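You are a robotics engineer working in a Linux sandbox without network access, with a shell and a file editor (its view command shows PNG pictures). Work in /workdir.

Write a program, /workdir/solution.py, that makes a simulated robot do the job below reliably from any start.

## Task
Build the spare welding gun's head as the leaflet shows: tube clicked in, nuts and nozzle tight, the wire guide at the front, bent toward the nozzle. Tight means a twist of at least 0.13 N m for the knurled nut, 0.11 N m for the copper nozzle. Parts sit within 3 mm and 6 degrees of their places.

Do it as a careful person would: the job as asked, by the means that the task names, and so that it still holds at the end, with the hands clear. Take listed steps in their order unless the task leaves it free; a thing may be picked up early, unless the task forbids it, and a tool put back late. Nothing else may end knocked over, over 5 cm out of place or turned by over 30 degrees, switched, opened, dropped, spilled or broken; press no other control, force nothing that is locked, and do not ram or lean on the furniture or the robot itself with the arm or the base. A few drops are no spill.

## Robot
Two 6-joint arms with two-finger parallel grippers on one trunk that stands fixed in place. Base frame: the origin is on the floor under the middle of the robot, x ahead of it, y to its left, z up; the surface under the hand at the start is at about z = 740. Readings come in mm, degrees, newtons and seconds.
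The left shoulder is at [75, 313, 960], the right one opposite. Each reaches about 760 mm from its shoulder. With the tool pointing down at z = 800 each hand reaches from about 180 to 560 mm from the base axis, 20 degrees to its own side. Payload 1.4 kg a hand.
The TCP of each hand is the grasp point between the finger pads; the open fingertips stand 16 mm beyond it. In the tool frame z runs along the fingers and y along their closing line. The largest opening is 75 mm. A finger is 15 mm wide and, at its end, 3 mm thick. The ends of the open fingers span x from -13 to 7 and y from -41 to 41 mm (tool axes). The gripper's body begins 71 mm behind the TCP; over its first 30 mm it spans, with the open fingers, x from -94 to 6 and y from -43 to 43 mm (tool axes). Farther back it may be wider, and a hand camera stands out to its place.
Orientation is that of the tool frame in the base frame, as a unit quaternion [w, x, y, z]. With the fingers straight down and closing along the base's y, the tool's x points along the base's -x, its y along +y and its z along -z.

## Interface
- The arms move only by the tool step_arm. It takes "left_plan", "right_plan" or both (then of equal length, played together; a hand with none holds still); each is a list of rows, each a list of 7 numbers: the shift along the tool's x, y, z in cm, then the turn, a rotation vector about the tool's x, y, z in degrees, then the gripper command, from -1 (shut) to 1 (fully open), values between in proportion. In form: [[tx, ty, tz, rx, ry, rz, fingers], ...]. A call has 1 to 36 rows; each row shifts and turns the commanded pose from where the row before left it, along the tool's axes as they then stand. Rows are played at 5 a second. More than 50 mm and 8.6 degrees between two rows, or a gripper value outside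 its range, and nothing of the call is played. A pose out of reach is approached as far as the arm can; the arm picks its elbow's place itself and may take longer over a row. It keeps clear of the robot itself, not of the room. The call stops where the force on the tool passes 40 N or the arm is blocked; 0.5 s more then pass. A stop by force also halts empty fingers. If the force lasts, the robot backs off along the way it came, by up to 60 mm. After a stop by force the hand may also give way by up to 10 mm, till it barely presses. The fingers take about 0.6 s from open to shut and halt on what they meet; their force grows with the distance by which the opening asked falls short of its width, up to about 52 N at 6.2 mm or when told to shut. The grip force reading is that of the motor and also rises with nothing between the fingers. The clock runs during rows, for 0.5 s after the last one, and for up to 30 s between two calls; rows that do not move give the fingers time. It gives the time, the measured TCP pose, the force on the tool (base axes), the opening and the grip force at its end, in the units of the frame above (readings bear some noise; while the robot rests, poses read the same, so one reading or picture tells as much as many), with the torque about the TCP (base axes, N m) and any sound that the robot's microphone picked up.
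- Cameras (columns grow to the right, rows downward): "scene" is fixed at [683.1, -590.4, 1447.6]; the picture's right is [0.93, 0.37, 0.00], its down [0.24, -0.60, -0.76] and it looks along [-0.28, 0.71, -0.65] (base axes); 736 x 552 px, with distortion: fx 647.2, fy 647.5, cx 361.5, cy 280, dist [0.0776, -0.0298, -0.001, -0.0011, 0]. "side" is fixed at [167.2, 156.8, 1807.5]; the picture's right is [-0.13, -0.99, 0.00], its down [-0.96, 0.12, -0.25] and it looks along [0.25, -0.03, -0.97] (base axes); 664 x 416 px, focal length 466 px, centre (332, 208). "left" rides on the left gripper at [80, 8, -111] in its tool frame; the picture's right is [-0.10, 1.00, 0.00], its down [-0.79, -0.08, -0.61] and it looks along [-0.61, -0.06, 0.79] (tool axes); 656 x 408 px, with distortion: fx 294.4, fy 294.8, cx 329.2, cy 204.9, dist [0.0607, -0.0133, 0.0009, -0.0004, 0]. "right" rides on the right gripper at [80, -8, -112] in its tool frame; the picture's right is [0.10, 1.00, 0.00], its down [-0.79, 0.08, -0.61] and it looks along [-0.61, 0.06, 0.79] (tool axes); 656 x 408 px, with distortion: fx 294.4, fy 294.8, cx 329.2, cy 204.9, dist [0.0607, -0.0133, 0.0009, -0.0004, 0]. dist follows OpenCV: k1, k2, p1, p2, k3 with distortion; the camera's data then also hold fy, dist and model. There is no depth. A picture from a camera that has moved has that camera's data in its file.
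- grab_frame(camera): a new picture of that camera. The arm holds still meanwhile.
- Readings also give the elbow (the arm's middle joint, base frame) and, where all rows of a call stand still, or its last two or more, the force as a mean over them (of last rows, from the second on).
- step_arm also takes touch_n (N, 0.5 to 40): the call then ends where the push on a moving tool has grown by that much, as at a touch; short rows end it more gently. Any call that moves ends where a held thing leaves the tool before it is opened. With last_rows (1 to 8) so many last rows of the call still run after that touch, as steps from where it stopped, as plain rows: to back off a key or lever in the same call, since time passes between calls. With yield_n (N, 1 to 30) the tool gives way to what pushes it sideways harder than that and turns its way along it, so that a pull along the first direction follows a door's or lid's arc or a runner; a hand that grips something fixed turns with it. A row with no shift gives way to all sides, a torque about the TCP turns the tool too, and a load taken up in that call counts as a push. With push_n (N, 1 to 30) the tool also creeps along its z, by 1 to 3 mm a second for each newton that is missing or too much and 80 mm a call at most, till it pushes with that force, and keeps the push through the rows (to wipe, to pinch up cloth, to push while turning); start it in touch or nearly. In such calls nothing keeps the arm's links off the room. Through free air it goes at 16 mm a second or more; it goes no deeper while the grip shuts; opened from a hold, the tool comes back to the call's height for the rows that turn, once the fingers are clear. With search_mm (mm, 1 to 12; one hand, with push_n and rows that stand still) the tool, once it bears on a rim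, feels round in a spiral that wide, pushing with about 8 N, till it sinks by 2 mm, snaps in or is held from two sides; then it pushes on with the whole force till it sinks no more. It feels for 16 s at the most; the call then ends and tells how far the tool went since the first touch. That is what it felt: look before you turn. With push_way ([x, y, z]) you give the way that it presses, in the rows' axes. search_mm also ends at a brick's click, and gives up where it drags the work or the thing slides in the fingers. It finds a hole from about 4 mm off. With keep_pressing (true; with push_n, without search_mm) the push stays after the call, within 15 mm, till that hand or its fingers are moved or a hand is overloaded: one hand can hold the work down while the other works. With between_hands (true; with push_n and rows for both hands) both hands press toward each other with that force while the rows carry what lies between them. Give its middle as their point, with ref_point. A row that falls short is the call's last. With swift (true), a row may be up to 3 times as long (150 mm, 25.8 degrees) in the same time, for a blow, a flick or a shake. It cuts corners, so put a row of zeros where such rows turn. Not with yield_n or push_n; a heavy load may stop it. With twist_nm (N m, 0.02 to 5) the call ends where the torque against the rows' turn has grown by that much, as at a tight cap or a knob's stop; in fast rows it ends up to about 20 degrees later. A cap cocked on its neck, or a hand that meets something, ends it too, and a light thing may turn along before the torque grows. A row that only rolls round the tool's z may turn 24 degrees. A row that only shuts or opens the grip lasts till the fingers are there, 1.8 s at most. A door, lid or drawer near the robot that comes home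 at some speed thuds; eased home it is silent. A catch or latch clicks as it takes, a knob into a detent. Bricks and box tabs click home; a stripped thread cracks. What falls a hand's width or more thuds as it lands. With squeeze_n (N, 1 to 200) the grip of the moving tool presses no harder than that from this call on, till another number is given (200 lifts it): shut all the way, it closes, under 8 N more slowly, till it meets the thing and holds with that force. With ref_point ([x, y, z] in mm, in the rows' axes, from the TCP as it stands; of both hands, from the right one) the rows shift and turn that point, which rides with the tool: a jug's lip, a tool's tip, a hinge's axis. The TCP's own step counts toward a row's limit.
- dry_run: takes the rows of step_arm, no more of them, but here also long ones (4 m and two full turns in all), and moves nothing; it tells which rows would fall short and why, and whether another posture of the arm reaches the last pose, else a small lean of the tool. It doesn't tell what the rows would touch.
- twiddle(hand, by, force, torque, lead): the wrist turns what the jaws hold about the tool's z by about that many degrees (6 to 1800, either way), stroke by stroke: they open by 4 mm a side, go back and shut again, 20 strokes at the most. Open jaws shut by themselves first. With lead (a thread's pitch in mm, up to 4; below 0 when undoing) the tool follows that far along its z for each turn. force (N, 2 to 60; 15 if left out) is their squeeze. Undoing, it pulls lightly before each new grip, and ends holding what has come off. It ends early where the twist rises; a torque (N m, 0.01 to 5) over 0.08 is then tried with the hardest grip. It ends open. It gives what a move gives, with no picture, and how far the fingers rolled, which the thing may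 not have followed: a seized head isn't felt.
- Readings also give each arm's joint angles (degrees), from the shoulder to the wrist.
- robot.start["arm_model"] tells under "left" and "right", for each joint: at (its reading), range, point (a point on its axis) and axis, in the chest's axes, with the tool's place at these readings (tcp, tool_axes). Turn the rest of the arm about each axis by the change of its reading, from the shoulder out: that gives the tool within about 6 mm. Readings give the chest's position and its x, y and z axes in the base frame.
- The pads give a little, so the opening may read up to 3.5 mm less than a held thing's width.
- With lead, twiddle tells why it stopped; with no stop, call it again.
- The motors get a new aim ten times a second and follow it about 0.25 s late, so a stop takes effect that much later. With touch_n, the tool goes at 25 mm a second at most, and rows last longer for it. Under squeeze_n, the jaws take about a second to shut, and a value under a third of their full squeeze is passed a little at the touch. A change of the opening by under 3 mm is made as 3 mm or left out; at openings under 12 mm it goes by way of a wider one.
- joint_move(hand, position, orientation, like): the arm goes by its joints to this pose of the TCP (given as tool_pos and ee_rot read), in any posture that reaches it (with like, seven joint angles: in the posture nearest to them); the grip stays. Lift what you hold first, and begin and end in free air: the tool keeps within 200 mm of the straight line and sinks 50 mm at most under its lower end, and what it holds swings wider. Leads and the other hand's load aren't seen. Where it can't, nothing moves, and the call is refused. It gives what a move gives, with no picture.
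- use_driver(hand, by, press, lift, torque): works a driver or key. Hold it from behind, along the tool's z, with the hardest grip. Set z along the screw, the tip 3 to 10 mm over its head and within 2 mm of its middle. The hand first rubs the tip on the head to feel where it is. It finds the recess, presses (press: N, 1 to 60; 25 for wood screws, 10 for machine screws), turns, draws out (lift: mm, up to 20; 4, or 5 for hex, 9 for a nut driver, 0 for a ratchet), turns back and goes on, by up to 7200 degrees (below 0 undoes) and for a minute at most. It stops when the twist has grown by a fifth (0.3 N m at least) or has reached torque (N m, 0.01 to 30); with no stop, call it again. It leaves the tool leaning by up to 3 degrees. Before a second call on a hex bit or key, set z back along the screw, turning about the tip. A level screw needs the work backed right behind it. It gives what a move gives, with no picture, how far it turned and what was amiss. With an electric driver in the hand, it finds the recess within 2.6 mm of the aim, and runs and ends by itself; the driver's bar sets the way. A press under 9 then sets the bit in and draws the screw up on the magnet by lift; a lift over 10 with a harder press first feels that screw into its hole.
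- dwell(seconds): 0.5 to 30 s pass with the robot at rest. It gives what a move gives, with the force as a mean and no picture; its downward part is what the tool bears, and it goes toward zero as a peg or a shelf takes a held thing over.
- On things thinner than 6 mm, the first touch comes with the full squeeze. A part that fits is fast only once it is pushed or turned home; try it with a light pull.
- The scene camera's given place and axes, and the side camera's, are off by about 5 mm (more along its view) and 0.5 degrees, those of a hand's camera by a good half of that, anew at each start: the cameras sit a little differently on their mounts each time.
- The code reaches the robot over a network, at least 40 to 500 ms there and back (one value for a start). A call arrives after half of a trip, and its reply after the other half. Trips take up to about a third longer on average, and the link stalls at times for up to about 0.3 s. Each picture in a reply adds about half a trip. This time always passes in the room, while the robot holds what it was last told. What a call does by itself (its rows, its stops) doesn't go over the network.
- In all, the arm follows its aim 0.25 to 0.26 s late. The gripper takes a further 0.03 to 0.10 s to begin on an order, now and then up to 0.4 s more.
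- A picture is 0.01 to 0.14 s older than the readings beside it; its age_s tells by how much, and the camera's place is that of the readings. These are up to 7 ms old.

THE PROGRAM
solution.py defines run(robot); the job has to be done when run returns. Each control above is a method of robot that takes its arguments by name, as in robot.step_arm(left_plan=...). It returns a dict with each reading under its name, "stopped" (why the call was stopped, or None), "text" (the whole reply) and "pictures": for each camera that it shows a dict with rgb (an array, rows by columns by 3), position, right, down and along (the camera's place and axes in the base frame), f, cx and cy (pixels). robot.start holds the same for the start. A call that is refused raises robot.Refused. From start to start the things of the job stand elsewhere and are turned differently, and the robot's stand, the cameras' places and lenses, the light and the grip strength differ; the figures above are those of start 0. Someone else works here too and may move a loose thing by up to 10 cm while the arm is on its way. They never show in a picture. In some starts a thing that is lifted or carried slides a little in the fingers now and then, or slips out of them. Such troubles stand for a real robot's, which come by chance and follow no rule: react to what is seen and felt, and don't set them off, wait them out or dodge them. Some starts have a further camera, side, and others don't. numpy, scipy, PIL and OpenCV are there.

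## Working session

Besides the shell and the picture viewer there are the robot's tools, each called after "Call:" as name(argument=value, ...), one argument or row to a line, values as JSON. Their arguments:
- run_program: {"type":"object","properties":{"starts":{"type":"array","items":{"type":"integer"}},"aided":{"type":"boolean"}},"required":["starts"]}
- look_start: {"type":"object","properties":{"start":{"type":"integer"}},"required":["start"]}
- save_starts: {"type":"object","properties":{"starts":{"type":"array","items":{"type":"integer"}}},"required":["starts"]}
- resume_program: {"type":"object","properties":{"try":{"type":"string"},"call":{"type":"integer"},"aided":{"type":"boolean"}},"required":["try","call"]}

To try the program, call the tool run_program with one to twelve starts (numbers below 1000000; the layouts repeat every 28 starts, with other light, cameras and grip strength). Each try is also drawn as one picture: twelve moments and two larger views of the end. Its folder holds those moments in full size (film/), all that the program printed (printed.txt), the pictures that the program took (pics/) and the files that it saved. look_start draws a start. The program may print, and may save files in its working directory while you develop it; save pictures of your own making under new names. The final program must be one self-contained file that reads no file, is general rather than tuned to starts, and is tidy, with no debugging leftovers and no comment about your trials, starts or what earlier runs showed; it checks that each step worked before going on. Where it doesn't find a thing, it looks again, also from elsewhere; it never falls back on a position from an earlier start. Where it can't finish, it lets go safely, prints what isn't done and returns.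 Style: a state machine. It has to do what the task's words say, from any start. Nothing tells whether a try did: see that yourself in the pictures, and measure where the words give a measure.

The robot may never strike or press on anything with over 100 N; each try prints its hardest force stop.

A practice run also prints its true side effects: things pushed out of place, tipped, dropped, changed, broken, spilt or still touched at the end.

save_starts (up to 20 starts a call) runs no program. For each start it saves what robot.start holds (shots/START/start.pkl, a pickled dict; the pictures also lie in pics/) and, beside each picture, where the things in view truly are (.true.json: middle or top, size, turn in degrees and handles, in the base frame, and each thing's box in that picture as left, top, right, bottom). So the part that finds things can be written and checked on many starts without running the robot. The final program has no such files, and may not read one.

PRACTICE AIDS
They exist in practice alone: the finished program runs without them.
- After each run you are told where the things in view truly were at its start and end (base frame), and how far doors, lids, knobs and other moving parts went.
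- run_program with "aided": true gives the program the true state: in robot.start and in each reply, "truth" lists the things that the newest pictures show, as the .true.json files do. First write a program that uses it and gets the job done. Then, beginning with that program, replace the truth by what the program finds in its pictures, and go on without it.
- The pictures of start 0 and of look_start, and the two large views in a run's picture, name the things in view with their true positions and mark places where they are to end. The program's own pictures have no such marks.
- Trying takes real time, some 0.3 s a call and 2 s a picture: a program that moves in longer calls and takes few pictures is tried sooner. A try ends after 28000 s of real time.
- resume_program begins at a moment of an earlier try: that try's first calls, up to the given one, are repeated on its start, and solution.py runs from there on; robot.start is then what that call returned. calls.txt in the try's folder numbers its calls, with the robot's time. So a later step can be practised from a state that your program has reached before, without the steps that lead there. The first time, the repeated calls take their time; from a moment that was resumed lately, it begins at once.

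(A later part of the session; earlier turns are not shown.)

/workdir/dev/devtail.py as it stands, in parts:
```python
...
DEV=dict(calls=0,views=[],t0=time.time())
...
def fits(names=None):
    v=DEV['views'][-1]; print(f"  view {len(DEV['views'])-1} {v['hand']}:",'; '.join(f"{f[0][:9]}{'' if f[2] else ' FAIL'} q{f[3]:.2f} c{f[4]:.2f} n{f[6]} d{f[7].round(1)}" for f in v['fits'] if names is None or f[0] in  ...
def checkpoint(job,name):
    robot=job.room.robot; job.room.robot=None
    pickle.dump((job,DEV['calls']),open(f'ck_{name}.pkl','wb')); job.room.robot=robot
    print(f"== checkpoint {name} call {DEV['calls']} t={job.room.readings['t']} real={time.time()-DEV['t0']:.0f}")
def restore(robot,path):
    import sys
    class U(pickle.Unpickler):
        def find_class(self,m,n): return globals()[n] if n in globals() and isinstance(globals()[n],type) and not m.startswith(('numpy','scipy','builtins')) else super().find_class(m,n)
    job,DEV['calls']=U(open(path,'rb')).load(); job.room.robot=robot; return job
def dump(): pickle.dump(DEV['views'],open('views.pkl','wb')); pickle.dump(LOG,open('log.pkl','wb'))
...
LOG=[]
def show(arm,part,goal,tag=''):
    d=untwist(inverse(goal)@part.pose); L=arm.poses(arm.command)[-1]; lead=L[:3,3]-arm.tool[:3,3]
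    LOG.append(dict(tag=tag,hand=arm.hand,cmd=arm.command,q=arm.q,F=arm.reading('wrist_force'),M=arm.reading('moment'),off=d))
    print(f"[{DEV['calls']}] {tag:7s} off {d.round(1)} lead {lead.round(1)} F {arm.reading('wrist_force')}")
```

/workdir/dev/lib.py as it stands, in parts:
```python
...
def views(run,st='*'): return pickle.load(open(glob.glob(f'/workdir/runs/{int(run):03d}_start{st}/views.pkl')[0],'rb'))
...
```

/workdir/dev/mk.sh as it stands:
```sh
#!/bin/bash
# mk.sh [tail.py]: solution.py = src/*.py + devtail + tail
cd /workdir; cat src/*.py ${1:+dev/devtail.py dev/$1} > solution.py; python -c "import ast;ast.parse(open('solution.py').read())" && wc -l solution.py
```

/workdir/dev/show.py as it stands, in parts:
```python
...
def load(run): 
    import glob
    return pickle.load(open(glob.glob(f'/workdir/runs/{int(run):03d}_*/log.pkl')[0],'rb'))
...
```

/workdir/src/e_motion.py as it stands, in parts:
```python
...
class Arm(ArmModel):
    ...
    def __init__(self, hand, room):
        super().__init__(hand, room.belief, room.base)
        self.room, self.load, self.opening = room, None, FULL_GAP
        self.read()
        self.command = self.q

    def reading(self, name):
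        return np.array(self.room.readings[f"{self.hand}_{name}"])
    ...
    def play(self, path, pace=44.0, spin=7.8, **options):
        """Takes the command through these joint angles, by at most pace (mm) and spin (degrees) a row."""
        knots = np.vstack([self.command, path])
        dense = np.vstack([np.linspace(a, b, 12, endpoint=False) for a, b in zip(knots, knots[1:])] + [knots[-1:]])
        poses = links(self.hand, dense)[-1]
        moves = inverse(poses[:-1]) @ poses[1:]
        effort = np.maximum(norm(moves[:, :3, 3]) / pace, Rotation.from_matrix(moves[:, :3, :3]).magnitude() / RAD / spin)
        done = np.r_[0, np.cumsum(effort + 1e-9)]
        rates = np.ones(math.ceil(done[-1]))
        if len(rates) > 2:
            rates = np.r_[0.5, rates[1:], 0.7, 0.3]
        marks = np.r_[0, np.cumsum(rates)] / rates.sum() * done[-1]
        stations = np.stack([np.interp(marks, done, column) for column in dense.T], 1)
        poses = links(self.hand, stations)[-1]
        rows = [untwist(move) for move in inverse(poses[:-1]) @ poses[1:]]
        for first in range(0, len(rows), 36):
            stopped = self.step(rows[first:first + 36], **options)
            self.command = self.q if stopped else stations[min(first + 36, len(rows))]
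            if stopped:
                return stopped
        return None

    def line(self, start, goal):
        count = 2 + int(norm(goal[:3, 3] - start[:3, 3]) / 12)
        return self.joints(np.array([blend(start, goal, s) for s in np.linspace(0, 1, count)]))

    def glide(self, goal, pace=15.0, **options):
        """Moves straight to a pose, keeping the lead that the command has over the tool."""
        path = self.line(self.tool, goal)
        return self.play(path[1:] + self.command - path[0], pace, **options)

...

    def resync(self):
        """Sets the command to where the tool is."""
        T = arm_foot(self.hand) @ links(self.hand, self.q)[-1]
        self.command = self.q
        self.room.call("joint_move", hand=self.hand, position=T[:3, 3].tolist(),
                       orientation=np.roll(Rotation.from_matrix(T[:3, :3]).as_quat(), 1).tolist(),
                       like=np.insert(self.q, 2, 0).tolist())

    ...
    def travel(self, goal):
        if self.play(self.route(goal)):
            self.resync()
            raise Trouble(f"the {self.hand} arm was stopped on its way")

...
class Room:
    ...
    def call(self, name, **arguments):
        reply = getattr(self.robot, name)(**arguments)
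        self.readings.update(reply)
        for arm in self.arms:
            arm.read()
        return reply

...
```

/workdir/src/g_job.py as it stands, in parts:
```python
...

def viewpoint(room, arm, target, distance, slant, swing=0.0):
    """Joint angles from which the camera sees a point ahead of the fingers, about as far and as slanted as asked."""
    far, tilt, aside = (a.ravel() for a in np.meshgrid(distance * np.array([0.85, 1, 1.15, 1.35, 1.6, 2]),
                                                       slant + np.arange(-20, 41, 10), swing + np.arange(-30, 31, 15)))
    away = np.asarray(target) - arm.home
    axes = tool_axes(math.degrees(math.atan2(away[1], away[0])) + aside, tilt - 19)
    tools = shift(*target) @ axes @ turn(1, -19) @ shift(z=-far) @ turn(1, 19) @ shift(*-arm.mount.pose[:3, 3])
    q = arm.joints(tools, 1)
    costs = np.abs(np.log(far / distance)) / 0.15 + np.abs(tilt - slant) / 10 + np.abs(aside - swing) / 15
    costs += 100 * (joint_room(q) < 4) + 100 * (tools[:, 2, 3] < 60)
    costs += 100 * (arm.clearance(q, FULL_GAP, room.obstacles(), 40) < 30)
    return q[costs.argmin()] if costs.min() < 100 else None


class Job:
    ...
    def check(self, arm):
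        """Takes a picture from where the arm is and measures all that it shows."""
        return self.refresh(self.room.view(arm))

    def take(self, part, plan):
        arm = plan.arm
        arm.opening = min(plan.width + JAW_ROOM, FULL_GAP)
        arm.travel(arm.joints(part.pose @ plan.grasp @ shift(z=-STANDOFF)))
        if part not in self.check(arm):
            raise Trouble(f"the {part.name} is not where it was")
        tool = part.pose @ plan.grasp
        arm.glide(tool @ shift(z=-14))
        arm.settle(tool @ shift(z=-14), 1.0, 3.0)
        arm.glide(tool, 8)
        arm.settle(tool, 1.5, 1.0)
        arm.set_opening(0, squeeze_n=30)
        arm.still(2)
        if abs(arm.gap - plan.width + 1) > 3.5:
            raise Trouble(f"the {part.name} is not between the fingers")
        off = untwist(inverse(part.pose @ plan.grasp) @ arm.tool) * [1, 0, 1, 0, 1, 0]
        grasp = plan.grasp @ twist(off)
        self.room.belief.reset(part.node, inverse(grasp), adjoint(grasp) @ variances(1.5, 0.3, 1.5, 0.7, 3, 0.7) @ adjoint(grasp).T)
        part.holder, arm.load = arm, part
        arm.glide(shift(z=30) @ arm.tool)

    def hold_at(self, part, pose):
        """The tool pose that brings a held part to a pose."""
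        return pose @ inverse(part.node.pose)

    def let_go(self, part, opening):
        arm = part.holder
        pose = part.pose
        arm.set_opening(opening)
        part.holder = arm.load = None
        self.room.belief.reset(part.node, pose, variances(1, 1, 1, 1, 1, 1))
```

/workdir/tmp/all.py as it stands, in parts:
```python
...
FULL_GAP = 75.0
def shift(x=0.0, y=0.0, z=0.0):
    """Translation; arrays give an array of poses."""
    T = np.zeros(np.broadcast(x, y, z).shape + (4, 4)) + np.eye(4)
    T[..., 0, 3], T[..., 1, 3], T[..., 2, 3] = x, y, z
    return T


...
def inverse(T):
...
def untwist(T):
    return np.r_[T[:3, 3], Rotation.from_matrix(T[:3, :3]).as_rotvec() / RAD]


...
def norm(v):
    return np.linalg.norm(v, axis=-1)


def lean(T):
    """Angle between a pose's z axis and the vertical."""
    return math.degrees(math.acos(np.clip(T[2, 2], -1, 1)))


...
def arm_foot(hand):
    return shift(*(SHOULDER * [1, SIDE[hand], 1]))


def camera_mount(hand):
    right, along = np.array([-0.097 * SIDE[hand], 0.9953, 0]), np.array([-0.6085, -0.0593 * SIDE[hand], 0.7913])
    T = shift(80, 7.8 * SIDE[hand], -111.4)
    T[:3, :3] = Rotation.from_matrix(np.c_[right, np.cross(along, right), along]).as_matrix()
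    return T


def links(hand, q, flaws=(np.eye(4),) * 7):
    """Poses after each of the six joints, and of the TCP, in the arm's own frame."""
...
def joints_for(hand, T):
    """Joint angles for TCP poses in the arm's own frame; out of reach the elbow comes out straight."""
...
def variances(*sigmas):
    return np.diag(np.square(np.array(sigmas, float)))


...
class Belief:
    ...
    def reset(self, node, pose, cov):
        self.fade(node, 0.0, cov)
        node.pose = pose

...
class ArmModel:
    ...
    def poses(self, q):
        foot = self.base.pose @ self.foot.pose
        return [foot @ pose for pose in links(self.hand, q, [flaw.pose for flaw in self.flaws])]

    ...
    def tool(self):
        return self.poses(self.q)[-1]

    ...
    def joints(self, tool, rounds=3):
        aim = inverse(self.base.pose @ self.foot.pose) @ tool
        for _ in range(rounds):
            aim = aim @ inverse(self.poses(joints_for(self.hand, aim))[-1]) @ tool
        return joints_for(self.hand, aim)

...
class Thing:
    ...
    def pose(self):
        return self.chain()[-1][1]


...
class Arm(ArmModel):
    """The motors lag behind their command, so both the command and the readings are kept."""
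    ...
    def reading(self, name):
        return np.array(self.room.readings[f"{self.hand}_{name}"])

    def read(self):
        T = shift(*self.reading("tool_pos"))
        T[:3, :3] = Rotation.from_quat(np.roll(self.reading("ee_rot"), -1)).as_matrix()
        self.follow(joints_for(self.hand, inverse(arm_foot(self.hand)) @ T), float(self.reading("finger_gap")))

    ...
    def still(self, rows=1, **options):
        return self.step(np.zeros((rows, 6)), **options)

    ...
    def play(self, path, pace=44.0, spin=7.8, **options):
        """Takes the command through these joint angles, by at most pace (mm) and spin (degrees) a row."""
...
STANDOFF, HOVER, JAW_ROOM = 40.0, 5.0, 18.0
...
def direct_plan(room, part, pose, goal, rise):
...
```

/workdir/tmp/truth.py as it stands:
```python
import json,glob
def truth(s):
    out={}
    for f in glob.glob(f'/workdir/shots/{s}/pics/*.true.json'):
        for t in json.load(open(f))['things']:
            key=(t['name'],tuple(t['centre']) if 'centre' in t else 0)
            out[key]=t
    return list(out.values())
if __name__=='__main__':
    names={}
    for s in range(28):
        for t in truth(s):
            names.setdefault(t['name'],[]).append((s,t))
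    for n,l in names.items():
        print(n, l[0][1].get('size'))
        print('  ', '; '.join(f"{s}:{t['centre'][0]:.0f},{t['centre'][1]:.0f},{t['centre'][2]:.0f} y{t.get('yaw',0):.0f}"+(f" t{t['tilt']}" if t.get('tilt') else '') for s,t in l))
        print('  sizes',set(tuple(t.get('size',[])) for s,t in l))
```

```bash
cd /workdir; cat > dev/k1.py <<'E'
exec(open('/workdir/dev/lib.py').read())
D=[];E=[]
for run,st in ((10,0),(10,14),(11,0),(12,0)):
  for v in views(run,st):
    r=v['readings']; h=v['hand']
    T=shift(*r[h+'_tool_pos']); T[:3,:3]=Rotation.from_quat(np.roll(r[h+'_ee_rot'],-1)).as_matrix()
    q=joints_for(h,inverse(arm_foot(h))@T); j=np.delete(np.array(r[h+'_joint angles']),2)
    C=shift(*v['data']['position']); C[:3,:3]=np.c_[v['data']['right'],v['data']['down'],v['data']['along']]
    F=arm_foot(h)@links(h,j)[-1]
    print(run,h[0],j,q-j,untwist(inverse(F)@T),untwist(inverse(camera_mount(h))@inverse(F)@C))
print({k:v for k,v in r.items() if k not in('pictures','text','arm_model')}); print(v['data']['position'],v['data']['right'])
E
python dev/k1.py
```

```text
10 r [ 31.8  -3.1 101.   61.3  90.5   1.7] [ 0.02 -0.02 -0.    0.04 -0.03 -0.13] [ 0.12  0.07 -0.14 -0.04  0.01 -0.15] [ 0.91 -0.96 -0.64  0.11  0.16 -0.03]
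10 r [ 53.7  29.   80.2  41.1 115.3  43.7] [ 0.03 -0.05  0.15 -0.06 -0.01 -0.04] [ 0.59 -0.13 -0.   -0.01  0.03 -0.08] [ 0.47 -1.08 -1.41  0.2   0.15 -0.05]
10 r [ 43.   13.4 132.  -25.6  92.4   5.4] [-0.04  0.05  0.07 -0.16  0.02  0.04] [ 0.2  -0.35  0.15  0.05 -0.05  0.06] [ 0.61 -0.49 -1.01  0.09  0.    0.08]
10 r [ 27.9  25.4  86.2  37.4  64.6 -38.5] [ 0.03  0.05 -0.    0.08 -0.01 -0.04] [ 0.31  0.44  0.34 -0.1   0.08 -0.01] [ 1.49 -0.66  0.24  0.01  0.2   0.22]
10 r [ -7.3  -1.8 101.3  65.1  90.5   4.7] [ 0.   -0.04  0.03 -0.02 -0.04 -0.  ] [ 0.08  0.14 -0.05 -0.04 -0.02 -0.01] [ 0.28 -0.98 -0.59  0.17  0.08 -0.09]
10 r [ 7.  27.9 70.3 56.6 91.3  5. ] [ 0.06 -0.01 -0.07 -0.02  0.    0.01] [-0.45  0.51 -0.31 -0.03 -0.1  -0.05] [ 0.68 -0.79 -0.72  0.08  0.15  0.04]
10 l [30.4 -2.7 91.1 70.3 90.5  1.7] [-0.03  0.03  0.04  0.01 -0.05 -0.06] [0.21 0.09 0.3  0.03 0.08 0.03] [ 0.84 -0.08 -0.36  0.2   0.01 -0.08]
10 l [ 13.7  13.  104.   35.6  62.8 -45.6] [ 0.07 -0.02 -0.03  0.03  0.07  0.  ] [-0.28 -0.19 -0.01 -0.01  0.04  0.06] [ 0.6   0.45 -0.87  0.04 -0.02 -0.16]
10 l [ 29.2   2.6 147.2 -28.2  89.7  -2. ] [-0.04  0.06  0.04 -0.18  0.01  0.06] [ 0.01  0.26  0.18 -0.05 -0.07 -0.08] [ 0.22  0.04 -0.33  0.07  0.06 -0.19]
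10 l [ 44.9  14.9 102.3  36.  116.1  43.5] [-0.04 -0.03  0.06 -0.05 -0.01 -0.01] [-0.08  0.25  0.13 -0.   -0.01 -0.03] [0.96 0.64 0.06 0.13 0.06 0.01]
10 l [ -7.2  -0.5 102.6  64.5  89.1  -1. ] [-0.01 -0.02 -0.05 -0.05  0.04  0.01] [-0.46  0.15 -0.25 -0.05 -0.12 -0.02] [ 0.81  0.82 -0.15  0.02  0.11  0.03]
10 l [ 6.8 30.  69.3 57.1 89.4 -1.4] [-0.02 -0.    0.03 -0.04 -0.03 -0.01] [ 0.03  0.06  0.14  0.03 -0.01 -0.01] [ 0.96  0.42 -0.04  0.18  0.04 -0.03]
10 r [ 31.9  -3.1 101.1  61.4  90.6   2. ] [-0.01 -0.08 -0.    0.01 -0.07  0.  ] [-0.05  0.17 -0.39 -0.07 -0.07  0.01] [ 0.87 -0.43  0.61 -0.24  0.17 -0.12]
10 r [ 45.1  13.6 103.1  37.9 119.6  46.4] [ 0.   -0.08  0.01 -0.   -0.02  0.01] [-0.27  0.07 -0.4  -0.06 -0.03  0.04] [ 1.09  0.03 -0.63 -0.11  0.12 -0.04]
10 r [ 29.    1.3 147.9 -26.4  93.    1. ] [-0.04 -0.   -0.05  0.09 -0.11 -0.07] [-0.06  0.02  0.03 -0.08  0.04 -0.05] [ 1.28 -0.65  0.12 -0.04  0.07 -0.07]
10 r [ 12.2  11.5 105.7  35.9  65.1 -42.9] [ 0.04 -0.08  0.1   0.03  0.04 -0.01] [ 0.33  0.56 -0.09 -0.03  0.06 -0.01] [ 0.95 -0.29  0.99  0.05  0.07 -0.08]
10 r [ -5.8  -1.9 103.1  66.5  91.3   2. ] [-0.05  0.11 -0.05  0.01  0.01 -0.04] [-0.14 -0.31  0.32  0.03  0.08  0.01] [ 0.71 -0.52  0.15 -0.06 -0.08 -0.05]
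10 r [ 8.1 29.5 69.6 58.9 91.7  1.6] [ 0.06 -0.01 -0.04  0.08 -0.03  0.05] [ 0.11  0.59 -0.24 -0.05  0.03 -0.01] [ 1.73  0.05  0.47 -0.09  0.06 -0.07]
10 l [42.6 21.8 62.4 74.6 90.2  1.1] [ 0.01  0.01 -0.08  0.1  -0.03 -0.  ] [ 0.09 -0.14 -0.33  0.03  0.03  0.01] [ 0.46  0.82 -0.12 -0.14 -0.1  -0.03]
10 l [ 29.4  30.1  79.6  40.2  64.2 -40.4] [-0.01  0.04 -0.15  0.06  0.04  0.01] [-0.35  0.46 -0.21 -0.06 -0.01 -0.  ] [ 1.44 -0.26 -0.91 -0.08  0.17  0.01]
10 l [ 42.5  17.6 127.1 -24.1  90.2   1.2] [-0.03  0.02 -0.   -0.09  0.02  0.02] [-0.24  0.26  0.15 -0.04 -0.07 -0.03] [ 0.73  0.07 -0.18 -0.1  -0.02 -0.05]
10 l [ 55.3  31.2  77.9  40.9 116.1  43.1] [ 0.02 -0.01 -0.04 -0.01 -0.04 -0.  ] [-0.15 -0.37 -0.22  0.07 -0.01 -0.01] [-0.01  0.65  0.21 -0.09 -0.13 -0.06]
10 l [ -6.4  -1.5 102.1  64.4  90.5   1.9] [-0.04  0.06 -0.08  0.05 -0.06 -0.07] [-0.14  0.06 -0.05  0.05  0.04  0.03] [ 0.04  0.95  0.58 -0.1  -0.01  0.01]
10 l [ 7.6 29.  69.4 57.1 90.5  1.5] [ 0.01 -0.03  0.06 -0.05 -0.04  0.03] [ 0.06 -0.23  0.04  0.04 -0.02 -0.02] [-0.02  0.69  0.49 -0.14 -0.03 -0.08]
11 l [-16.   14.3 134.2  25.2  59.8 -86.2] [-0.04  0.01  0.03 -0.03 -0.04 -0.07] [ 0.15 -0.01  0.02 -0.02 -0.03  0.03] [ 0.44 -0.12 -0.96  0.06  0.01 -0.16]
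11 l [ 22.1  41.   62.3  61.   61.2 -66.6] [-0.02  0.06 -0.13  0.04 -0.01  0.04] [-0.    0.35 -0.11 -0.03 -0.01 -0.05] [ 0.29  0.35 -1.22 -0.05  0.01 -0.13]
11 l [ 22.5  41.9  62.8  59.5  61.5 -66.6] [-0.02 -0.02 -0.03  0.03  0.    0.08] [ 0.01  0.03 -0.32 -0.02  0.   -0.09] [ 0.11  0.16 -1.23 -0.04 -0.01 -0.25]
11 l [ 22.4  43.5  76.3  43.4  61.  -66.2] [ 0.   -0.    0.05  0.01  0.03 -0.  ] [ 0.3  -0.3   0.15  0.04  0.05 -0.02] [ 0.26  0.06 -0.99  0.02 -0.06 -0.18]
11 l [ 20.4  40.7  75.1  49.   61.4 -68.8] [-0.03 -0.1   0.17 -0.16  0.04 -0.04] [ 0.28  0.17 -0.27 -0.11  0.01  0.06] [ 0.14  0.04 -1.38 -0.    0.01 -0.15]
11 l [  0.2  33.4 107.4   9.4  74.9 -29.2] [-0.11 -0.03  0.04  0.   -0.17 -0.1 ] [ 0.23  0.35 -0.28  0.09 -0.07 -0.  ] [ 0.66  0.31 -0.93  0.12  0.01 -0.11]
11 l [ 22.1  41.2  61.4  61.6  61.7 -66.4] [ 0.01  0.13 -0.16  0.14  0.02 -0.12] [0.15 0.05 0.34 0.09 0.06 0.08] [ 0.41 -0.19 -0.64  0.02 -0.08 -0.13]
11 l [ 22.4  40.9  64.9  57.9  61.6 -66.4] [-0.06  0.07 -0.16  0.17 -0.05 -0.08] [ 0.25  0.16 -0.28  0.06 -0.01 -0.01] [ 0.14 -0.1  -1.17 -0.07  0.   -0.18]
11 l [ 22.   39.   72.3  50.2  60.4 -66.3] [ 0.   -0.01 -0.06  0.06 -0.01  0.01] [-0.22  0.03 -0.23  0.   -0.01 -0.  ] [ 0.31  0.35 -0.93 -0.01 -0.02 -0.16]
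11 l [ 20.1  40.8  72.5  52.5  61.  -69. ] [-0.03  0.06 -0.13  0.08 -0.05 -0.02] [-0.04  0.3  -0.16  0.01 -0.04 -0.01] [ 0.25  0.03 -0.91 -0.04 -0.02 -0.15]
11 l [-14.6  34.  102.6  20.7  84.5 -16.4] [-0.01  0.05 -0.14  0.09 -0.03 -0.02] [-0.42  0.1  -0.02  0.03 -0.    0.02] [ 1.33  0.12 -0.27  0.18  0.1  -0.05]
11 l [ 25.6  47.6  48.8  71.1  70.8 -64.6] [-0.02  0.06 -0.    0.03 -0.05 -0.02] [ 0.29 -0.11  0.43  0.08 -0.01 -0.02] [ 0.14 -0.59 -0.1   0.01 -0.16 -0.23]
11 l [ 25.8  47.4  52.3  68.1  70.7 -65. ] [ 0.05 -0.02 -0.02 -0.04  0.08 -0.04] [-0.35  0.19 -0.16 -0.08  0.04  0.11] [ 0.38  0.23 -0.46 -0.02 -0.06 -0.08]
11 l [ 25.7  46.9  63.6  56.8  70.5 -65.2] [ 0.04 -0.04  0.11 -0.04  0.1  -0.02] [ 0.11 -0.33  0.15  0.01  0.1   0.05] [ 0.25  0.01 -0.72  0.02 -0.12 -0.17]
11 l [ 24.6  45.6  59.6  63.2  70.8 -66.5] [ 0.03  0.1  -0.2   0.25  0.1  -0.08] [ 0.17 -0.21 -0.06  0.1   0.15  0.05] [ 0.24 -0.24 -1.43  0.01 -0.08 -0.19]
11 l [ -4.3  59.5  55.7  45.6 100.7  30.9] [ 0.03  0.08 -0.14  0.13 -0.05 -0.02] [ 0.29 -0.32 -0.02  0.02  0.08  0.07] [0.23 0.59 0.09 0.14 0.04 0.11]
11 l [ 25.6  48.   48.4  71.7  70.8 -64.2] [-0.01  0.06 -0.06  0.06 -0.02 -0.1 ] [ 0.11 -0.    0.16  0.06  0.    0.07] [ 0.24  0.05 -0.81 -0.06 -0.09 -0.16]
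11 l [ 25.6  47.1  52.2  68.2  70.5 -65.4] [ 0.02 -0.02  0.09 -0.08  0.11  0.03] [ 0.2   0.02  0.17 -0.05  0.09 -0.  ] [ 0.04  0.22 -0.57 -0.02 -0.08 -0.18]
11 l [ 25.7  43.8  60.   60.8  70.4 -65. ] [ 0.01  0.04 -0.07  0.05 -0.05 -0.01] [-0.22 -0.1   0.15  0.05 -0.04  0.01] [ 0.29  0.18 -0.81 -0.04 -0.05 -0.16]
11 l [ 24.4  45.6  57.4  65.8  70.4 -66.3] [ 0.04  0.02  0.   -0.08 -0.04 -0.03] [-0.48  0.11  0.31 -0.02 -0.06  0.09] [ 0.49 -0.02 -0.26 -0.1  -0.11 -0.09]
11 l [ 18.    8.3 145.9  -6.   78.  -22.6] [-0.06 -0.06  0.   -0.03 -0.07  0.04] [-0.37  0.21 -0.18 -0.   -0.11 -0.07] [ 1.02  0.47 -0.82  0.08  0.02 -0.12]
11 l [ 22.   41.8  61.2  61.9  61.7 -66.4] [ 0.05  0.01 -0.04  0.04  0.06  0.08] [-0.2  -0.19  0.11  0.01  0.06 -0.04] [ 0.17  0.72 -0.8   0.   -0.07 -0.15]
11 l [ 22.3  41.   64.3  57.9  61.2 -66.4] [-0.01  0.    0.08 -0.    0.01 -0.03] [ 0.43 -0.24  0.21  0.05  0.04 -0.01] [ 0.   -0.27 -1.21  0.01 -0.02 -0.26]
11 l [ 21.9  41.6  69.8  47.7  62.3 -66.8] [-0.01 -0.03  0.03 -0.03  0.   -0.08] [ 0.    0.12 -0.15 -0.03 -0.    0.09] [ 0.29  0.21 -0.89 -0.03 -0.05 -0.13]
11 l [ 20.1  39.8  67.4  58.4  61.  -68.5] [ 0.04  0.04 -0.14  0.06 -0.04 -0.04] [-0.67  0.19 -0.04  0.   -0.05  0.1 ] [ 0.58  0.48 -0.54 -0.09 -0.04 -0.1 ]
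12 l [-16.   14.4 134.1  25.1  59.9 -86.3] [ 0.09  0.04  0.04 -0.04  0.05  0.07] [-0.12 -0.43  0.43  0.08  0.04 -0.01] [-0.13 -0.81 -0.75 -0.14  0.02 -0.16]
12 l [ 21.9  41.2  62.2  60.7  61.1 -66.6] [ 0.02 -0.02  0.04  0.04  0.11 -0.01] [ 0.28 -0.25  0.02  0.02  0.12 -0.01] [-0.08  0.14 -0.91  0.02 -0.03 -0.22]
12 l [ 22.6  41.   65.   57.6  61.5 -66.2] [-0.04 -0.13  0.17 -0.2   0.04  0.03] [ 0.12  0.39 -0.45 -0.17 -0.02  0.01] [ 0.3   0.26 -1.7  -0.01  0.06 -0.14]
12 l [ 22.5  41.   64.3  58.   61.4 -66.2] [ 0.04  0.04 -0.17  0.15  0.1   0.05] [-0.24  0.   -0.23  0.    0.09 -0.03] [-0.08  1.19 -1.67 -0.07  0.11  0.03]
12 l [ 22.5  43.9  75.9  43.8  61.4 -66.3] [ 0.01 -0.03  0.14 -0.1   0.06  0.05] [ 0.41 -0.33  0.28 -0.    0.06 -0.05] [-0.34 -0.39 -0.97  0.02 -0.05 -0.22]
12 l [ 22.6  41.2  64.3  58.1  61.4 -66.2] [ 0.05  0.04 -0.14  0.06  0.07  0.01] [-0.4   0.23 -0.05 -0.03  0.04  0.05] [ 0.31  0.43 -0.78 -0.03 -0.03 -0.11]
12 l [ 22.5  40.6  65.6  57.4  61.3 -66.3] [-0.03 -0.04  0.07 -0.11  0.11  0.04] [ 0.4   0.36 -0.18 -0.12  0.08 -0.03] [ 0.5  -0.08 -2.3   0.01  0.1  -0.17]
12 l [ 22.2  41.7  63.8  58.7  61.5 -66.4] [-0.    0.1  -0.19  0.13 -0.03 -0.07] [-0.15  0.19  0.01  0.05 -0.01  0.05] [ 0.66  0.21 -0.79 -0.12 -0.01 -0.04]
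{'stopped': None, 't': 134.1, 'left_tool_pos': [502.8, 71.8, 914.4], 'left_ee_rot': [0.215, 0.695, 0.663, -0.176], 'left_wrist_force': [1.8, -1.0, 0.6], 'left_moment': [0.07, 0.04, 0.03], 'left_finger_gap': 39.7, 'left_finger_force': 30.6, 'left_joint angles': [22.2, 41.7, 0.0, 63.8, 58.7, 61.5, -66.4], 'left_elbow': [241.0, 225.9, 1157.0], 'right_tool_pos': [287.7, -459.5, 1052.7], 'right_ee_rot': [0.222, 0.292, 0.927, -0.072], 'right_wrist_force': [-0.7, -0.4, 0.2], 'right_moment': [0.02, -0.01, 0.0], 'right_finger_gap': 74.9, 'right_finger_force': 0.1, 'right_joint angles': [-34.9, -12.0, 0.0, 99.9, 65.0, 90.2, 0.0], 'right_elbow': [31.9, -280.0, 1218.0], 'chest position': [-0.1, -0.1, 959.8], 'chest axes': [[1.0, 0.0, 0.0], [0.0, 1.0, 0.0], [0.0, 0.0, 1.0]], "left joints allow a turn about the tool's z of": [50.0, -190.0], "right joints allow a turn about the tool's z of": [120.0, -120.0], 'taken': '', 'left_mean force': [-0.42, 0.6, 0.7], 'right_mean force': [0.86, 0.13, 0.11]}
[511.1 199.3 967.2] [ 0.99 -0.11  0.12]
```

```bash
cd /workdir; cat runs/008_start14/printed.txt | tail -20; cat runs/012_start0/calls.txt | sed -n 36,50p
```

```text
t: 100.5
left_tool_pos: [293.4, 415.6, 1021.9]
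left_ee_rot: [0.002, 0.0, 1.0, 0.003]
left_wrist_force: [-0.5, -0.6, 0.5]
left_moment: [-0.03, 0.01, -0.02]
left_finger_gap: 75.1
left_finger_force: 0.0
left_joint angles: [-22.5, 6.5, 0.0, 88.1, 85.0, 90.3, -22.5]
left_elbow: [106.0, 319.0, 1221.8]
right_tool_pos: [486.6, -39.9, 941.6]
right_ee_rot: [0.289, -0.251, 0.92, 0.081]
right_wrist_force: [-4.6, -4.0, -1.2]
right_moment: [-0.02, -0.01, 0.01]
right_finger_gap: 75.1
right_finger_force: 0.1
right_joint angles: [31.4, 28.9, 0.0, 81.0, 35.2, 90.3, 0.8]
right_elbow: [185.9, -223.0, 1191.1]
right joints allow a turn about the tool's z of: [120.0, -120.0]
chest position: [0.2, 0.2, 960.0]
chest axes: [[1.0, 0.0, 0.0], [0.0, 1.0, 0.0], [0.0, 0.0, 1.0]]
36 62.8 s grab_frame
37 63.7 s step_arm
38 64.5 s step_arm
39 65.3 s step_arm
40 66.1 s step_arm
41 66.2 s grab_frame
42 67.2 s step_arm
43 68.0 s step_arm
44 68.7 s step_arm
45 70.7 s step_arm
46 73.7 s step_arm
47 78.1 s step_arm
48 78.9 s step_arm
49 79.7 s step_arm
50 80.5 s step_arm
```

```bash
cd /workdir; cat >> dev/devtail.py <<'E'
_play=Arm.play
def _logp(self,path,*a,**k):
    r=_play(self,path,*a,**k)
    LOG.append(dict(tag='play',call=DEV['calls'],hand=self.hand,cmd=self.command,q=self.q,j=np.delete(self.reading('joint angles'),2),F=self.reading('wrist_force'),M=self.reading('moment'),stop=r,load=self.load is not None,path=np.array(path)))
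    return r
Arm.play=_logp
E
cat > dev/x4.py <<'E'
def run(robot):
    job=restore(robot,'/workdir/runs/012_start0/ck_held.pkl'); room=job.room; arm=room.arms[0]
    def rel(d,pace=15): arm.play([arm.joints(shift(*d)@arm.poses(arm.command)[-1],6)],pace)
    try:
        rel((0,0,30)); rel((0,0,-10))
        for k in range(12): rel((0,0,-1))
        for k in range(16): rel((0,0,1))
        for k in range(6): rel((0,0,12)); rel((0,0,-12),3)
        for k in range(6): rel((0,0,12)); rel((0,0,-12),15)
        for j in range(5):
            for s in [1]*8+[-1]*12: arm.play([arm.command+.12*s*np.eye(6)[j]])
        for k in range(4): arm.still(2); LOG.append(dict(LOG[-1],q=arm.q))
    finally: dump()
E
dev/mk.sh x4.py
```

```text
1398 solution.py
```

Call:
resume_program(
  try="012_start0",
  call=36,
)

```text
start 0: the program ran to its end; ended at 196 s after 158 calls; force stops 0; side effects: gh collimator is still touched; picture: runs/013_start0/film.png
truly, at the start (base frame, mm): collimator lens middle [354.0, 302.0, 746.0], turned 110.0 degrees; focus lens middle [538.0, 261.0, 746.0], turned 149.0 degrees; seal frame middle [503.0, 400.0, 744.0], turned 180.0 degrees; cover glass middle [614.0, 359.0, 746.0], turned 39.0 degrees; front plate middle [368.0, 173.0, 752.0], turned -41.0 degrees; guide arm middle [563.0, 161.0, 746.0], turned 60.0 degrees; wire guide middle [561.0, -182.0, 800.0], turned -90.0 degrees; knurled nut middle [448.0, 187.0, 750.0], turned -75.0 degrees; knurled nut middle [378.0, 87.0, 750.0], turned 177.0 degrees; scale tube middle [483.0, -182.0, 783.0], turned -90.0 degrees; copper nozzle middle [397.0, -244.0, 749.0], turned 171.0 degrees; blue work t-shirt middle [496.0, -558.0, 777.0], its own corners (two of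 the hem, then the upper outer ends) [[398.0, -598.0, 742.0], [491.0, -525.0, 743.0], [405.0, -445.0, 741.0], [448.0, -615.0, 741.0]], the middle of its top edge [603.0, -456.0, 742.0], 14% lying open
truly, at the end (base frame, mm): collimator lens middle [503.0, 71.0, 933.0], turned 91.0 degrees; focus lens middle [538.0, 261.0, 746.0], turned 149.0 degrees; seal frame middle [503.0, 400.0, 744.0], turned 180.0 degrees; cover glass middle [614.0, 359.0, 746.0], turned 39.0 degrees; front plate middle [368.0, 173.0, 752.0], turned -41.0 degrees; guide arm middle [563.0, 161.0, 746.0], turned 60.0 degrees; wire guide middle [561.0, -182.0, 800.0], turned -90.0 degrees; knurled nut middle [448.0, 187.0, 750.0], turned -75.0 degrees; knurled nut middle [378.0, 87.0, 750.0], turned 177.0 degrees; scale tube middle [483.0, -182.0, 783.0], turned -90.0 degrees; copper nozzle middle [397.0, -244.0, 749.0], turned 171.0 degrees; gun leaflet middle [785.0, 16.0, 873.0], turned -83.0 degrees; blue work t-shirt middle [496.0, -558.0, 777.0], its own corners (two of the hem, then the upper outer ends) [[398.0, -598.0, 742.0], [491.0, -525.0, 743.0], [405.0, -445.0, 741.0], [448.0, -615.0, 741.0]], the middle of its top edge [603.0, -456.0, 742.0], 14% lying open
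```

```bash
cd /workdir; cat > dev/k2.py <<'E'
exec(open('/workdir/dev/lib.py').read())
L=pickle.load(open('runs/013_start0/log.pkl','rb'))
P=lambda q: links('left',q)[-1][:3,3]
p0=P(L[1]['cmd'])
for i,l in enumerate(L[:54]): print(i,(P(l['cmd'])-p0).round(1),(P(l['q'])-p0).round(1),(P(l['j'])-p0).round(1),(l['cmd']-(l['q']+l['j'])/2)[:5])
for j in range(5):
    S=L[54+20*j:74+20*j]; print(j,np.array([l['cmd'][j]-L[53]['cmd'][j] for l in S])); print(' ',np.array([(l['q'][j]+l['j'][j])/2-L[53]['cmd'][j] for l in S]))
print(np.array([l['q'] for l in L[-5:]]))
E
python dev/k2.py
```

```text
0 [ 0. -0. 10.] [-0.1  2.4  8.1] [0.1 2.6 8.2] [ 0.21 -0.03 -0.28 -0.05 -0.17]
1 [0. 0. 0.] [-1.4  2.3 -5.2] [-1.1  2.1 -4.9] [ 0.12 -0.42 -0.22 -0.27 -0.18]
2 [-0. -0. -1.] [-0.8  2.1 -6.1] [-1.   2.1 -5.7] [ 0.13 -0.47 -0.13 -0.26 -0.16]
3 [-0. -0. -2.] [-1.1  2.  -7.2] [-0.9  2.  -7.1] [ 0.12 -0.45 -0.22 -0.19 -0.16]
4 [-0. -0. -3.] [-1.   2.1 -7.7] [-0.9  2.  -7.5] [ 0.13 -0.48 -0.04 -0.34 -0.16]
5 [-0. -0. -4.] [-1.1  2.2 -9.1] [-1.2  2.1 -8.9] [ 0.12 -0.54 -0.01 -0.42 -0.18]
6 [-0. -0. -5.] [ -1.3   2.  -10.4] [ -1.5   2.3 -10.7] [ 0.11 -0.52 -0.16 -0.31 -0.19]
7 [-0. -0. -6.] [ -1.4   1.9 -11.3] [ -1.1   2.1 -11.1] [ 0.1  -0.53 -0.06 -0.36 -0.19]
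8 [-0. -0. -7.] [ -1.2   1.7 -11.1] [ -1.    2.1 -11.1] [ 0.11 -0.4  -0.07 -0.32 -0.15]
9 [-0. -0. -8.] [ -0.8   2.2 -13. ] [ -0.6   1.9 -12.8] [ 0.14 -0.56  0.04 -0.35 -0.16]
10 [-0. -0. -9.] [ -1.1   1.6 -14.1] [ -1.    1.1 -14.1] [ 0.05 -0.56 -0.02 -0.27 -0.17]
11 [ -0.  -0. -10.] [ -1.    1.7 -14.8] [ -0.5   1.9 -15. ] [ 0.11 -0.58  0.07 -0.34 -0.16]
12 [ -0.  -0. -11.] [ -0.8   1.7 -15.7] [ -0.9   2.  -16.4] [ 0.11 -0.62  0.11 -0.4  -0.16]
13 [ -0.  -0. -12.] [ -1.6   1.8 -17.6] [ -1.2   2.1 -16.9] [ 0.09 -0.52 -0.1  -0.34 -0.19]
14 [ -0.  -0. -11.] [ -1.5   2.  -17.7] [ -1.5   2.3 -17.5] [ 0.1  -0.5  -0.42 -0.07 -0.19]
15 [ -0.  -0. -10.] [ -2.    1.7 -17.5] [ -1.9   1.5 -17. ] [ 0.04 -0.46 -0.65  0.1  -0.14]
16 [-0. -0. -9.] [ -1.    1.6 -14.8] [ -0.8   2.  -14.7] [ 0.1  -0.52 -0.23 -0.1  -0.17]
17 [-0. -0. -8.] [ -1.    1.5 -14.5] [ -0.8   2.  -14.7] [ 0.1  -0.43 -0.59  0.25 -0.14]
18 [-0. -0. -7.] [ -1.4   1.7 -14.3] [ -1.6   1.4 -14.7] [ 0.04 -0.49 -0.66  0.2  -0.19]
19 [-0. -0. -6.] [ -1.    1.7 -12.1] [ -0.9   2.  -12.5] [ 0.11 -0.4  -0.58  0.2  -0.14]
20 [-0. -0. -5.] [ -1.    2.6 -10.6] [ -1.    2.1 -10.7] [ 0.16 -0.41 -0.39 -0.06 -0.15]
21 [-0. -0. -4.] [-0.6  1.8 -8.4] [-0.7  1.9 -8.9] [ 0.11 -0.41 -0.18 -0.13 -0.2 ]
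22 [-0. -0. -3.] [-1.1  1.7 -8.3] [-1.5  1.3 -8.1] [ 0.06 -0.3  -0.5   0.06 -0.15]
23 [-0. -0. -2.] [-0.7  1.7 -6.3] [-0.4  1.8 -5.8] [ 0.1  -0.32 -0.21 -0.08 -0.2 ]
24 [-0. -0. -1.] [-0.9  1.2 -4.6] [-0.9  1.1 -4.9] [ 0.   -0.21 -0.36  0.05 -0.25]
25 [ 0. -0.  0.] [-0.7  1.4 -4.8] [-0.9  1.1 -4.4] [ 0.04 -0.23 -0.53  0.2  -0.17]
26 [ 0. -0.  1.] [-0.8  1.5 -3.4] [-0.6  1.  -3. ] [ 0.05 -0.12 -0.64  0.31 -0.15]
27 [ 0. -0.  2.] [-0.9  1.2 -2.5] [-0.8  1.  -2.2] [ 0.01 -0.14 -0.62  0.29 -0.23]
28 [ 0. -0.  3.] [-0.4  2.   0. ] [-0.5  1.8 -0.4] [ 0.13 -0.04 -0.57  0.21 -0.18]
29 [ 0. -0.  4.] [-0.1  3.2  1. ] [0.2 3.4 1.7] [ 0.3   0.06 -0.6   0.19 -0.17]
30 [ 0. -0. 16.] [-0.2  2.4 14.6] [-0.1  2.6 14.9] [ 0.22  0.31 -0.78  0.34 -0.13]
31 [ 0. -0.  4.] [-0.7  1.7 -1.3] [-0.5  1.9 -1. ] [ 0.11 -0.56 -0.03 -0.26 -0.17]
32 [ 0. -0. 16.] [-0.6  1.3 12.9] [-0.8  1.1 12.9] [ 0.03  0.1  -0.79  0.39 -0.19]
33 [ 0. -0.  4.] [-1.   1.3 -1.4] [-1.3  1.2 -1.9] [ 0.03 -0.53 -0.19 -0.17 -0.18]
34 [ 0. -0. 16.] [-0.1  1.3 13. ] [-0.4  1.8 12.9] [ 0.1   0.09 -0.79  0.43 -0.17]
35 [ 0. -0.  4.] [-1.   2.2 -0.2] [-0.6  1.9 -0.1] [ 0.13 -0.5   0.09 -0.43 -0.17]
36 [ 0. -0. 16.] [ 0.1  1.8 14.5] [-0.3  1.8 14.7] [ 0.11  0.08 -0.39  0.11 -0.22]
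37 [ 0. -0.  4.] [-0.7  2.  -1.7] [-0.9  2.  -1.5] [ 0.12 -0.6  -0.04 -0.3  -0.2 ]
38 [ 0. -0. 16.] [-0.8  2.5 12.2] [-0.4  2.7 12.8] [ 0.19  0.14 -0.94  0.37 -0.21]
39 [ 0. -0.  4.] [-0.3  2.   0.2] [-0.2  1.7 -0. ] [ 0.14 -0.55  0.21 -0.4  -0.14]
40 [ 0. -0. 16.] [-1.7  1.5 12.3] [-1.8  1.4 12.1] [ 0.03  0.23 -1.16  0.43 -0.16]
41 [ 0. -0.  4.] [-0.9  2.6 -2.1] [-1.5  2.3 -2.1] [ 0.15 -0.49 -0.34 -0.18 -0.19]
42 [ 0. -0. 16.] [-1.6  1.7 12.5] [-1.4  1.3 12.2] [ 0.04  0.22 -1.11  0.44 -0.16]
43 [ 0. -0.  4.] [-1.9  2.7 -1.8] [-1.8  2.4 -1.8] [ 0.14 -0.39 -0.43 -0.26 -0.16]
44 [ 0. -0. 16.] [-0.7  2.  15. ] [-0.5  1.9 15.4] [ 0.11  0.31 -0.66  0.2  -0.22]
45 [ 0. -0.  4.] [-0.9  2.2  0.3] [-1.2  2.2 -0.3] [ 0.13 -0.48  0.11 -0.54 -0.16]
46 [ 0. -0. 16.] [-0.7  2.6 13.1] [-0.3  2.7 13.2] [ 0.2   0.23 -0.97  0.41 -0.19]
47 [ 0. -0.  4.] [-1.7  2.2 -1.8] [-1.5  2.3 -2.1] [ 0.12 -0.42 -0.42 -0.17 -0.14]
48 [ 0. -0. 16.] [-0.4  3.2 12.2] [-0.5  3.7 12.1] [ 0.29  0.29 -1.28  0.6  -0.18]
49 [ 0. -0.  4.] [-1.5  1.3 -0.6] [-1.5  1.3 -0.8] [ 0.02 -0.37 -0.26 -0.2  -0.18]
50 [ 0. -0. 16.] [-1.2  2.2 13.3] [-1.1  2.1 13.9] [ 0.12  0.33 -1.03  0.37 -0.18]
51 [ 0. -0.  4.] [-0.5  2.4  1. ] [-0.8  2.   0.6] [ 0.14 -0.39  0.1  -0.45 -0.19]
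52 [ 0. -0. 16.] [-0.5  2.3 14.3] [-0.8  2.  14.4] [ 0.15  0.27 -0.78  0.27 -0.16]
53 [ 0. -0.  4.] [-0.3  2.2  1.8] [0.2 2.5 2.1] [ 0.19 -0.37  0.3  -0.51 -0.17]
0 [ 0.12  0.24  0.36  0.48  0.6   0.72  0.84  0.96  0.84  0.72  0.6   0.48  0.36  0.24  0.12  0.   -0.12 -0.24 -0.36 -0.48]
  [-0.04 -0.04  0.06  0.1   0.25  0.29  0.4   0.59  0.56  0.48  0.37  0.49  0.35  0.26  0.1  -0.01 -0.2  -0.31 -0.41 -0.44]
1 [ 0.12  0.24  0.36  0.48  0.6   0.72  0.84  0.96  0.84  0.72  0.6   0.48  0.36  0.24  0.12  0.   -0.12 -0.24 -0.36 -0.48]
  [0.47 0.47 0.48 0.43 0.52 0.54 0.51 0.72 0.55 0.76 0.64 0.66 0.74 0.7  0.63 0.45 0.46 0.43 0.44 0.35]
2 [ 0.12  0.24  0.36  0.48  0.6   0.72  0.84  0.96  0.84  0.72  0.6   0.48  0.36  0.24  0.12  0.   -0.12 -0.24 -0.36 -0.48]
  [-0.21  0.6   1.07  1.45  1.24  0.24  0.56  0.63  0.66  0.58  0.66  0.83 -0.01  0.01  0.55  0.61  0.07  0.22 -0.12 -0.31]
3 [ 0.12  0.24  0.36  0.48  0.6   0.72  0.84  0.96  0.84  0.72  0.6   0.48  0.36  0.24  0.12  0.   -0.12 -0.24 -0.36 -0.48]
  [ 0.32  0.36  0.36  0.43  0.42  0.39  1.16  0.94  0.94  1.22  0.64  0.83  0.83  0.38  0.17  0.54 -0.15 -0.18  0.    0.2 ]
4 [ 0.12  0.24  0.36  0.48  0.6   0.72  0.84  0.96  0.84  0.72  0.6   0.48  0.36  0.24  0.12  0.   -0.12 -0.24 -0.36 -0.48]
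  [0.36 0.3  0.3  0.35 0.34 0.34 1.04 1.04 0.98 0.99 0.93 0.98 0.67 0.69 0.62 0.47 0.45 0.45 0.45 0.03]
[[ 21.57  41.78  55.55  65.86  61.13 -66.44]
 [ 21.7   41.75  55.56  65.85  61.14 -66.48]
 [ 21.7   41.75  55.56  65.85  61.14 -66.48]
 [ 21.7   41.75  55.56  65.85  61.14 -66.48]
 [ 21.7   41.73  55.6   65.79  61.17 -66.3 ]]
```

```bash
cd /workdir; python - <<'E'
import re
s=open('src/e_motion.py').read()
s=s.replace('''        self.command = self.q

    def reading''','''        self.command = self.aim = self.q

    def reading''')
s=s.replace('''            self.command = self.q if stopped else stations[min(first + 36, len(rows))]
            if stopped:
                return stopped
        return None
''','''            self.command = self.aim = self.q if stopped else stations[min(first + 36, len(rows))]
            if stopped:
                return stopped
        return None
''')
a=s.index('    def glide('); b=s.index('    def resync(')
s=s[:a]+'''    def glide(self, *goals, pace=15.0, gain=1.0, **options):
        """Moves straight through poses. The command keeps its lead over the last aim,
        and makes up for a share (gain) of what the tool has fallen short of that aim."""
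        start = self.aim + gain * (self.q - self.aim)
        stations = (self.poses(start)[-1],) + goals
        path = np.vstack([self.line(a, b)[1:] for a, b in zip(stations, goals)])
        stopped = self.play(path + self.command - start, pace, **options)
        if not stopped:
            self.aim = path[-1]
        return stopped

    def settle(self, goal, across, along, tries=5):
        """Corrects the command until the tool is within across (level) and along (upright) mm of a pose."""
        for attempt in range(tries + 1):
            miss = self.tool[:3, 3] - goal[:3, 3]
            tilt = norm(untwist(inverse(goal) @ self.tool)[3:])
            if norm(miss[:2]) < across and abs(miss[2]) < along and tilt < 1.0:
                return True
            if attempt < tries and self.glide(goal, gain=0.8):
                break
        return False

'''+s[b:]
s=s.replace('''        self.command = self.q
        self.room.call("joint_move"''','''        self.command = self.aim = self.q
        self.room.call("joint_move"''')
open('src/e_motion.py','w').write(s)
s=open('src/g_job.py').read()
s=s.replace("arm.glide(tool, 8)","arm.glide(tool, pace=8)")
s+='''
    def sunk(self, part, pose):
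        return pose[2, 3] - part.pose[2, 3]

    def enter(self, part, mouth):
        """Sets a held part down on the mouth of its place, at spot after spot, until it goes in."""
        arm = part.holder
        for k, (x, y) in enumerate(SPOTS):
            def at(z):
                return self.hold_at(part, shift(x, y, z) @ mouth)

            if k % 4 == 0:
                arm.glide(at(9), gain=0.8 if k == 0 else 0)
                self.check(arm); fits(["gun", part.name])
            for attempt in range(4):
                arm.glide(at(9), at(3), pace=5, gain=0.7 if attempt else 0)
                off = part.pose[:3, 3] - mouth[:3, 3] - (x, y, 3)
                show(arm, part, mouth, "hover")
                if norm(off[:2]) < 0.9 and abs(off[2]) < 2:
                    break
            arm.glide(at(-4), pace=3, gain=0.6)
            show(arm, part, mouth, "land")
            if 0.8 < self.sunk(part, mouth) < 3:
                arm.glide(at(-7), pace=3, gain=0)
                show(arm, part, mouth, "more")
            if self.sunk(part, mouth) > 2.8:
                return True
        return False

    def lower(self, part, goal):
        """Slides a part that has entered down to its place; false if it sticks."""
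        arm, stuck = part.holder, 0
        while stuck < 3:
            left = -self.sunk(part, goal)
            if left < 1.5:
                return True
            goal = shift(*0.4 * (part.pose[:2, 3] - goal[:2, 3])) @ goal
            arm.glide(self.hold_at(part, shift(z=max(left - (4 if stuck else 10), -1.5)) @ goal), pace=5)
            show(arm, part, goal, "down")
            stuck = stuck + 1 if left + self.sunk(part, goal) < 2 else 0
        return False
'''
s=s.replace('''def viewpoint(''','''SPOTS = [(0, 0), (0, 0)] + [(r * math.cos(a), r * math.sin(a)) for r, count in ((1.2, 6), (2.3, 10))
                            for a in 2 * math.pi * (np.arange(count) * 0.382 % 1)]


def viewpoint(''',1)
open('src/g_job.py','w').write(s)
E
cat > dev/x5.py <<'E'
def fix(job):
    for a in job.room.arms: a.aim=a.command
def run(robot):
    job=restore(robot,'/workdir/runs/010_start0/ck_survey.pkl'); room=job.room; fix(job)
    try:
      for n,part in enumerate(job.parts[:5]):
        plan=direct_plan(room,part,part.pose,part.place,part.rise); arm=plan.arm
        print(part.name,arm.hand,plan.width,untwist(plan.grasp),lean(plan.goal@plan.grasp))
        job.take(part,plan); top=shift(z=plan.rise)@plan.goal
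        arm.travel(arm.joints(job.hold_at(part,shift(z=20)@top)))
        if not job.enter(part,top): return
        print('home',job.lower(part,plan.goal))
        if n==0:
            c=arm.command
            for F in ((0,0,-1),(.5,0,-1),(0,.5,-1),(-.5,0,-1),(0,-.5,-1)):
                P=lambda q: arm.poses(q)[-1][:3,3]
                J=np.array([(P(arm.q+.01*e)-P(arm.q))*100 for e in np.eye(6)])
                d=J@np.array(F)*[1,1,1,6,6,6]; d*=2/np.abs(d).max()
                for s in (.5,1): arm.play([c+s*d]); show(arm,part,plan.goal,'press')
            arm.play([c])
        job.let_go(part,min(plan.width+JAW_ROOM,FULL_GAP)); arm.glide(arm.tool@shift(z=-STANDOFF))
        part.fitted=True; room.belief.reset(part.node,plan.goal,variances(.4,.4,1.5,.6,.6,.6))
        job.check(arm); fits(); print(untwist(inverse(plan.goal)@part.pose))
        checkpoint(job,f'p{n}')
    finally: dump()
E
dev/mk.sh x5.py
```

```text
1461 solution.py
```

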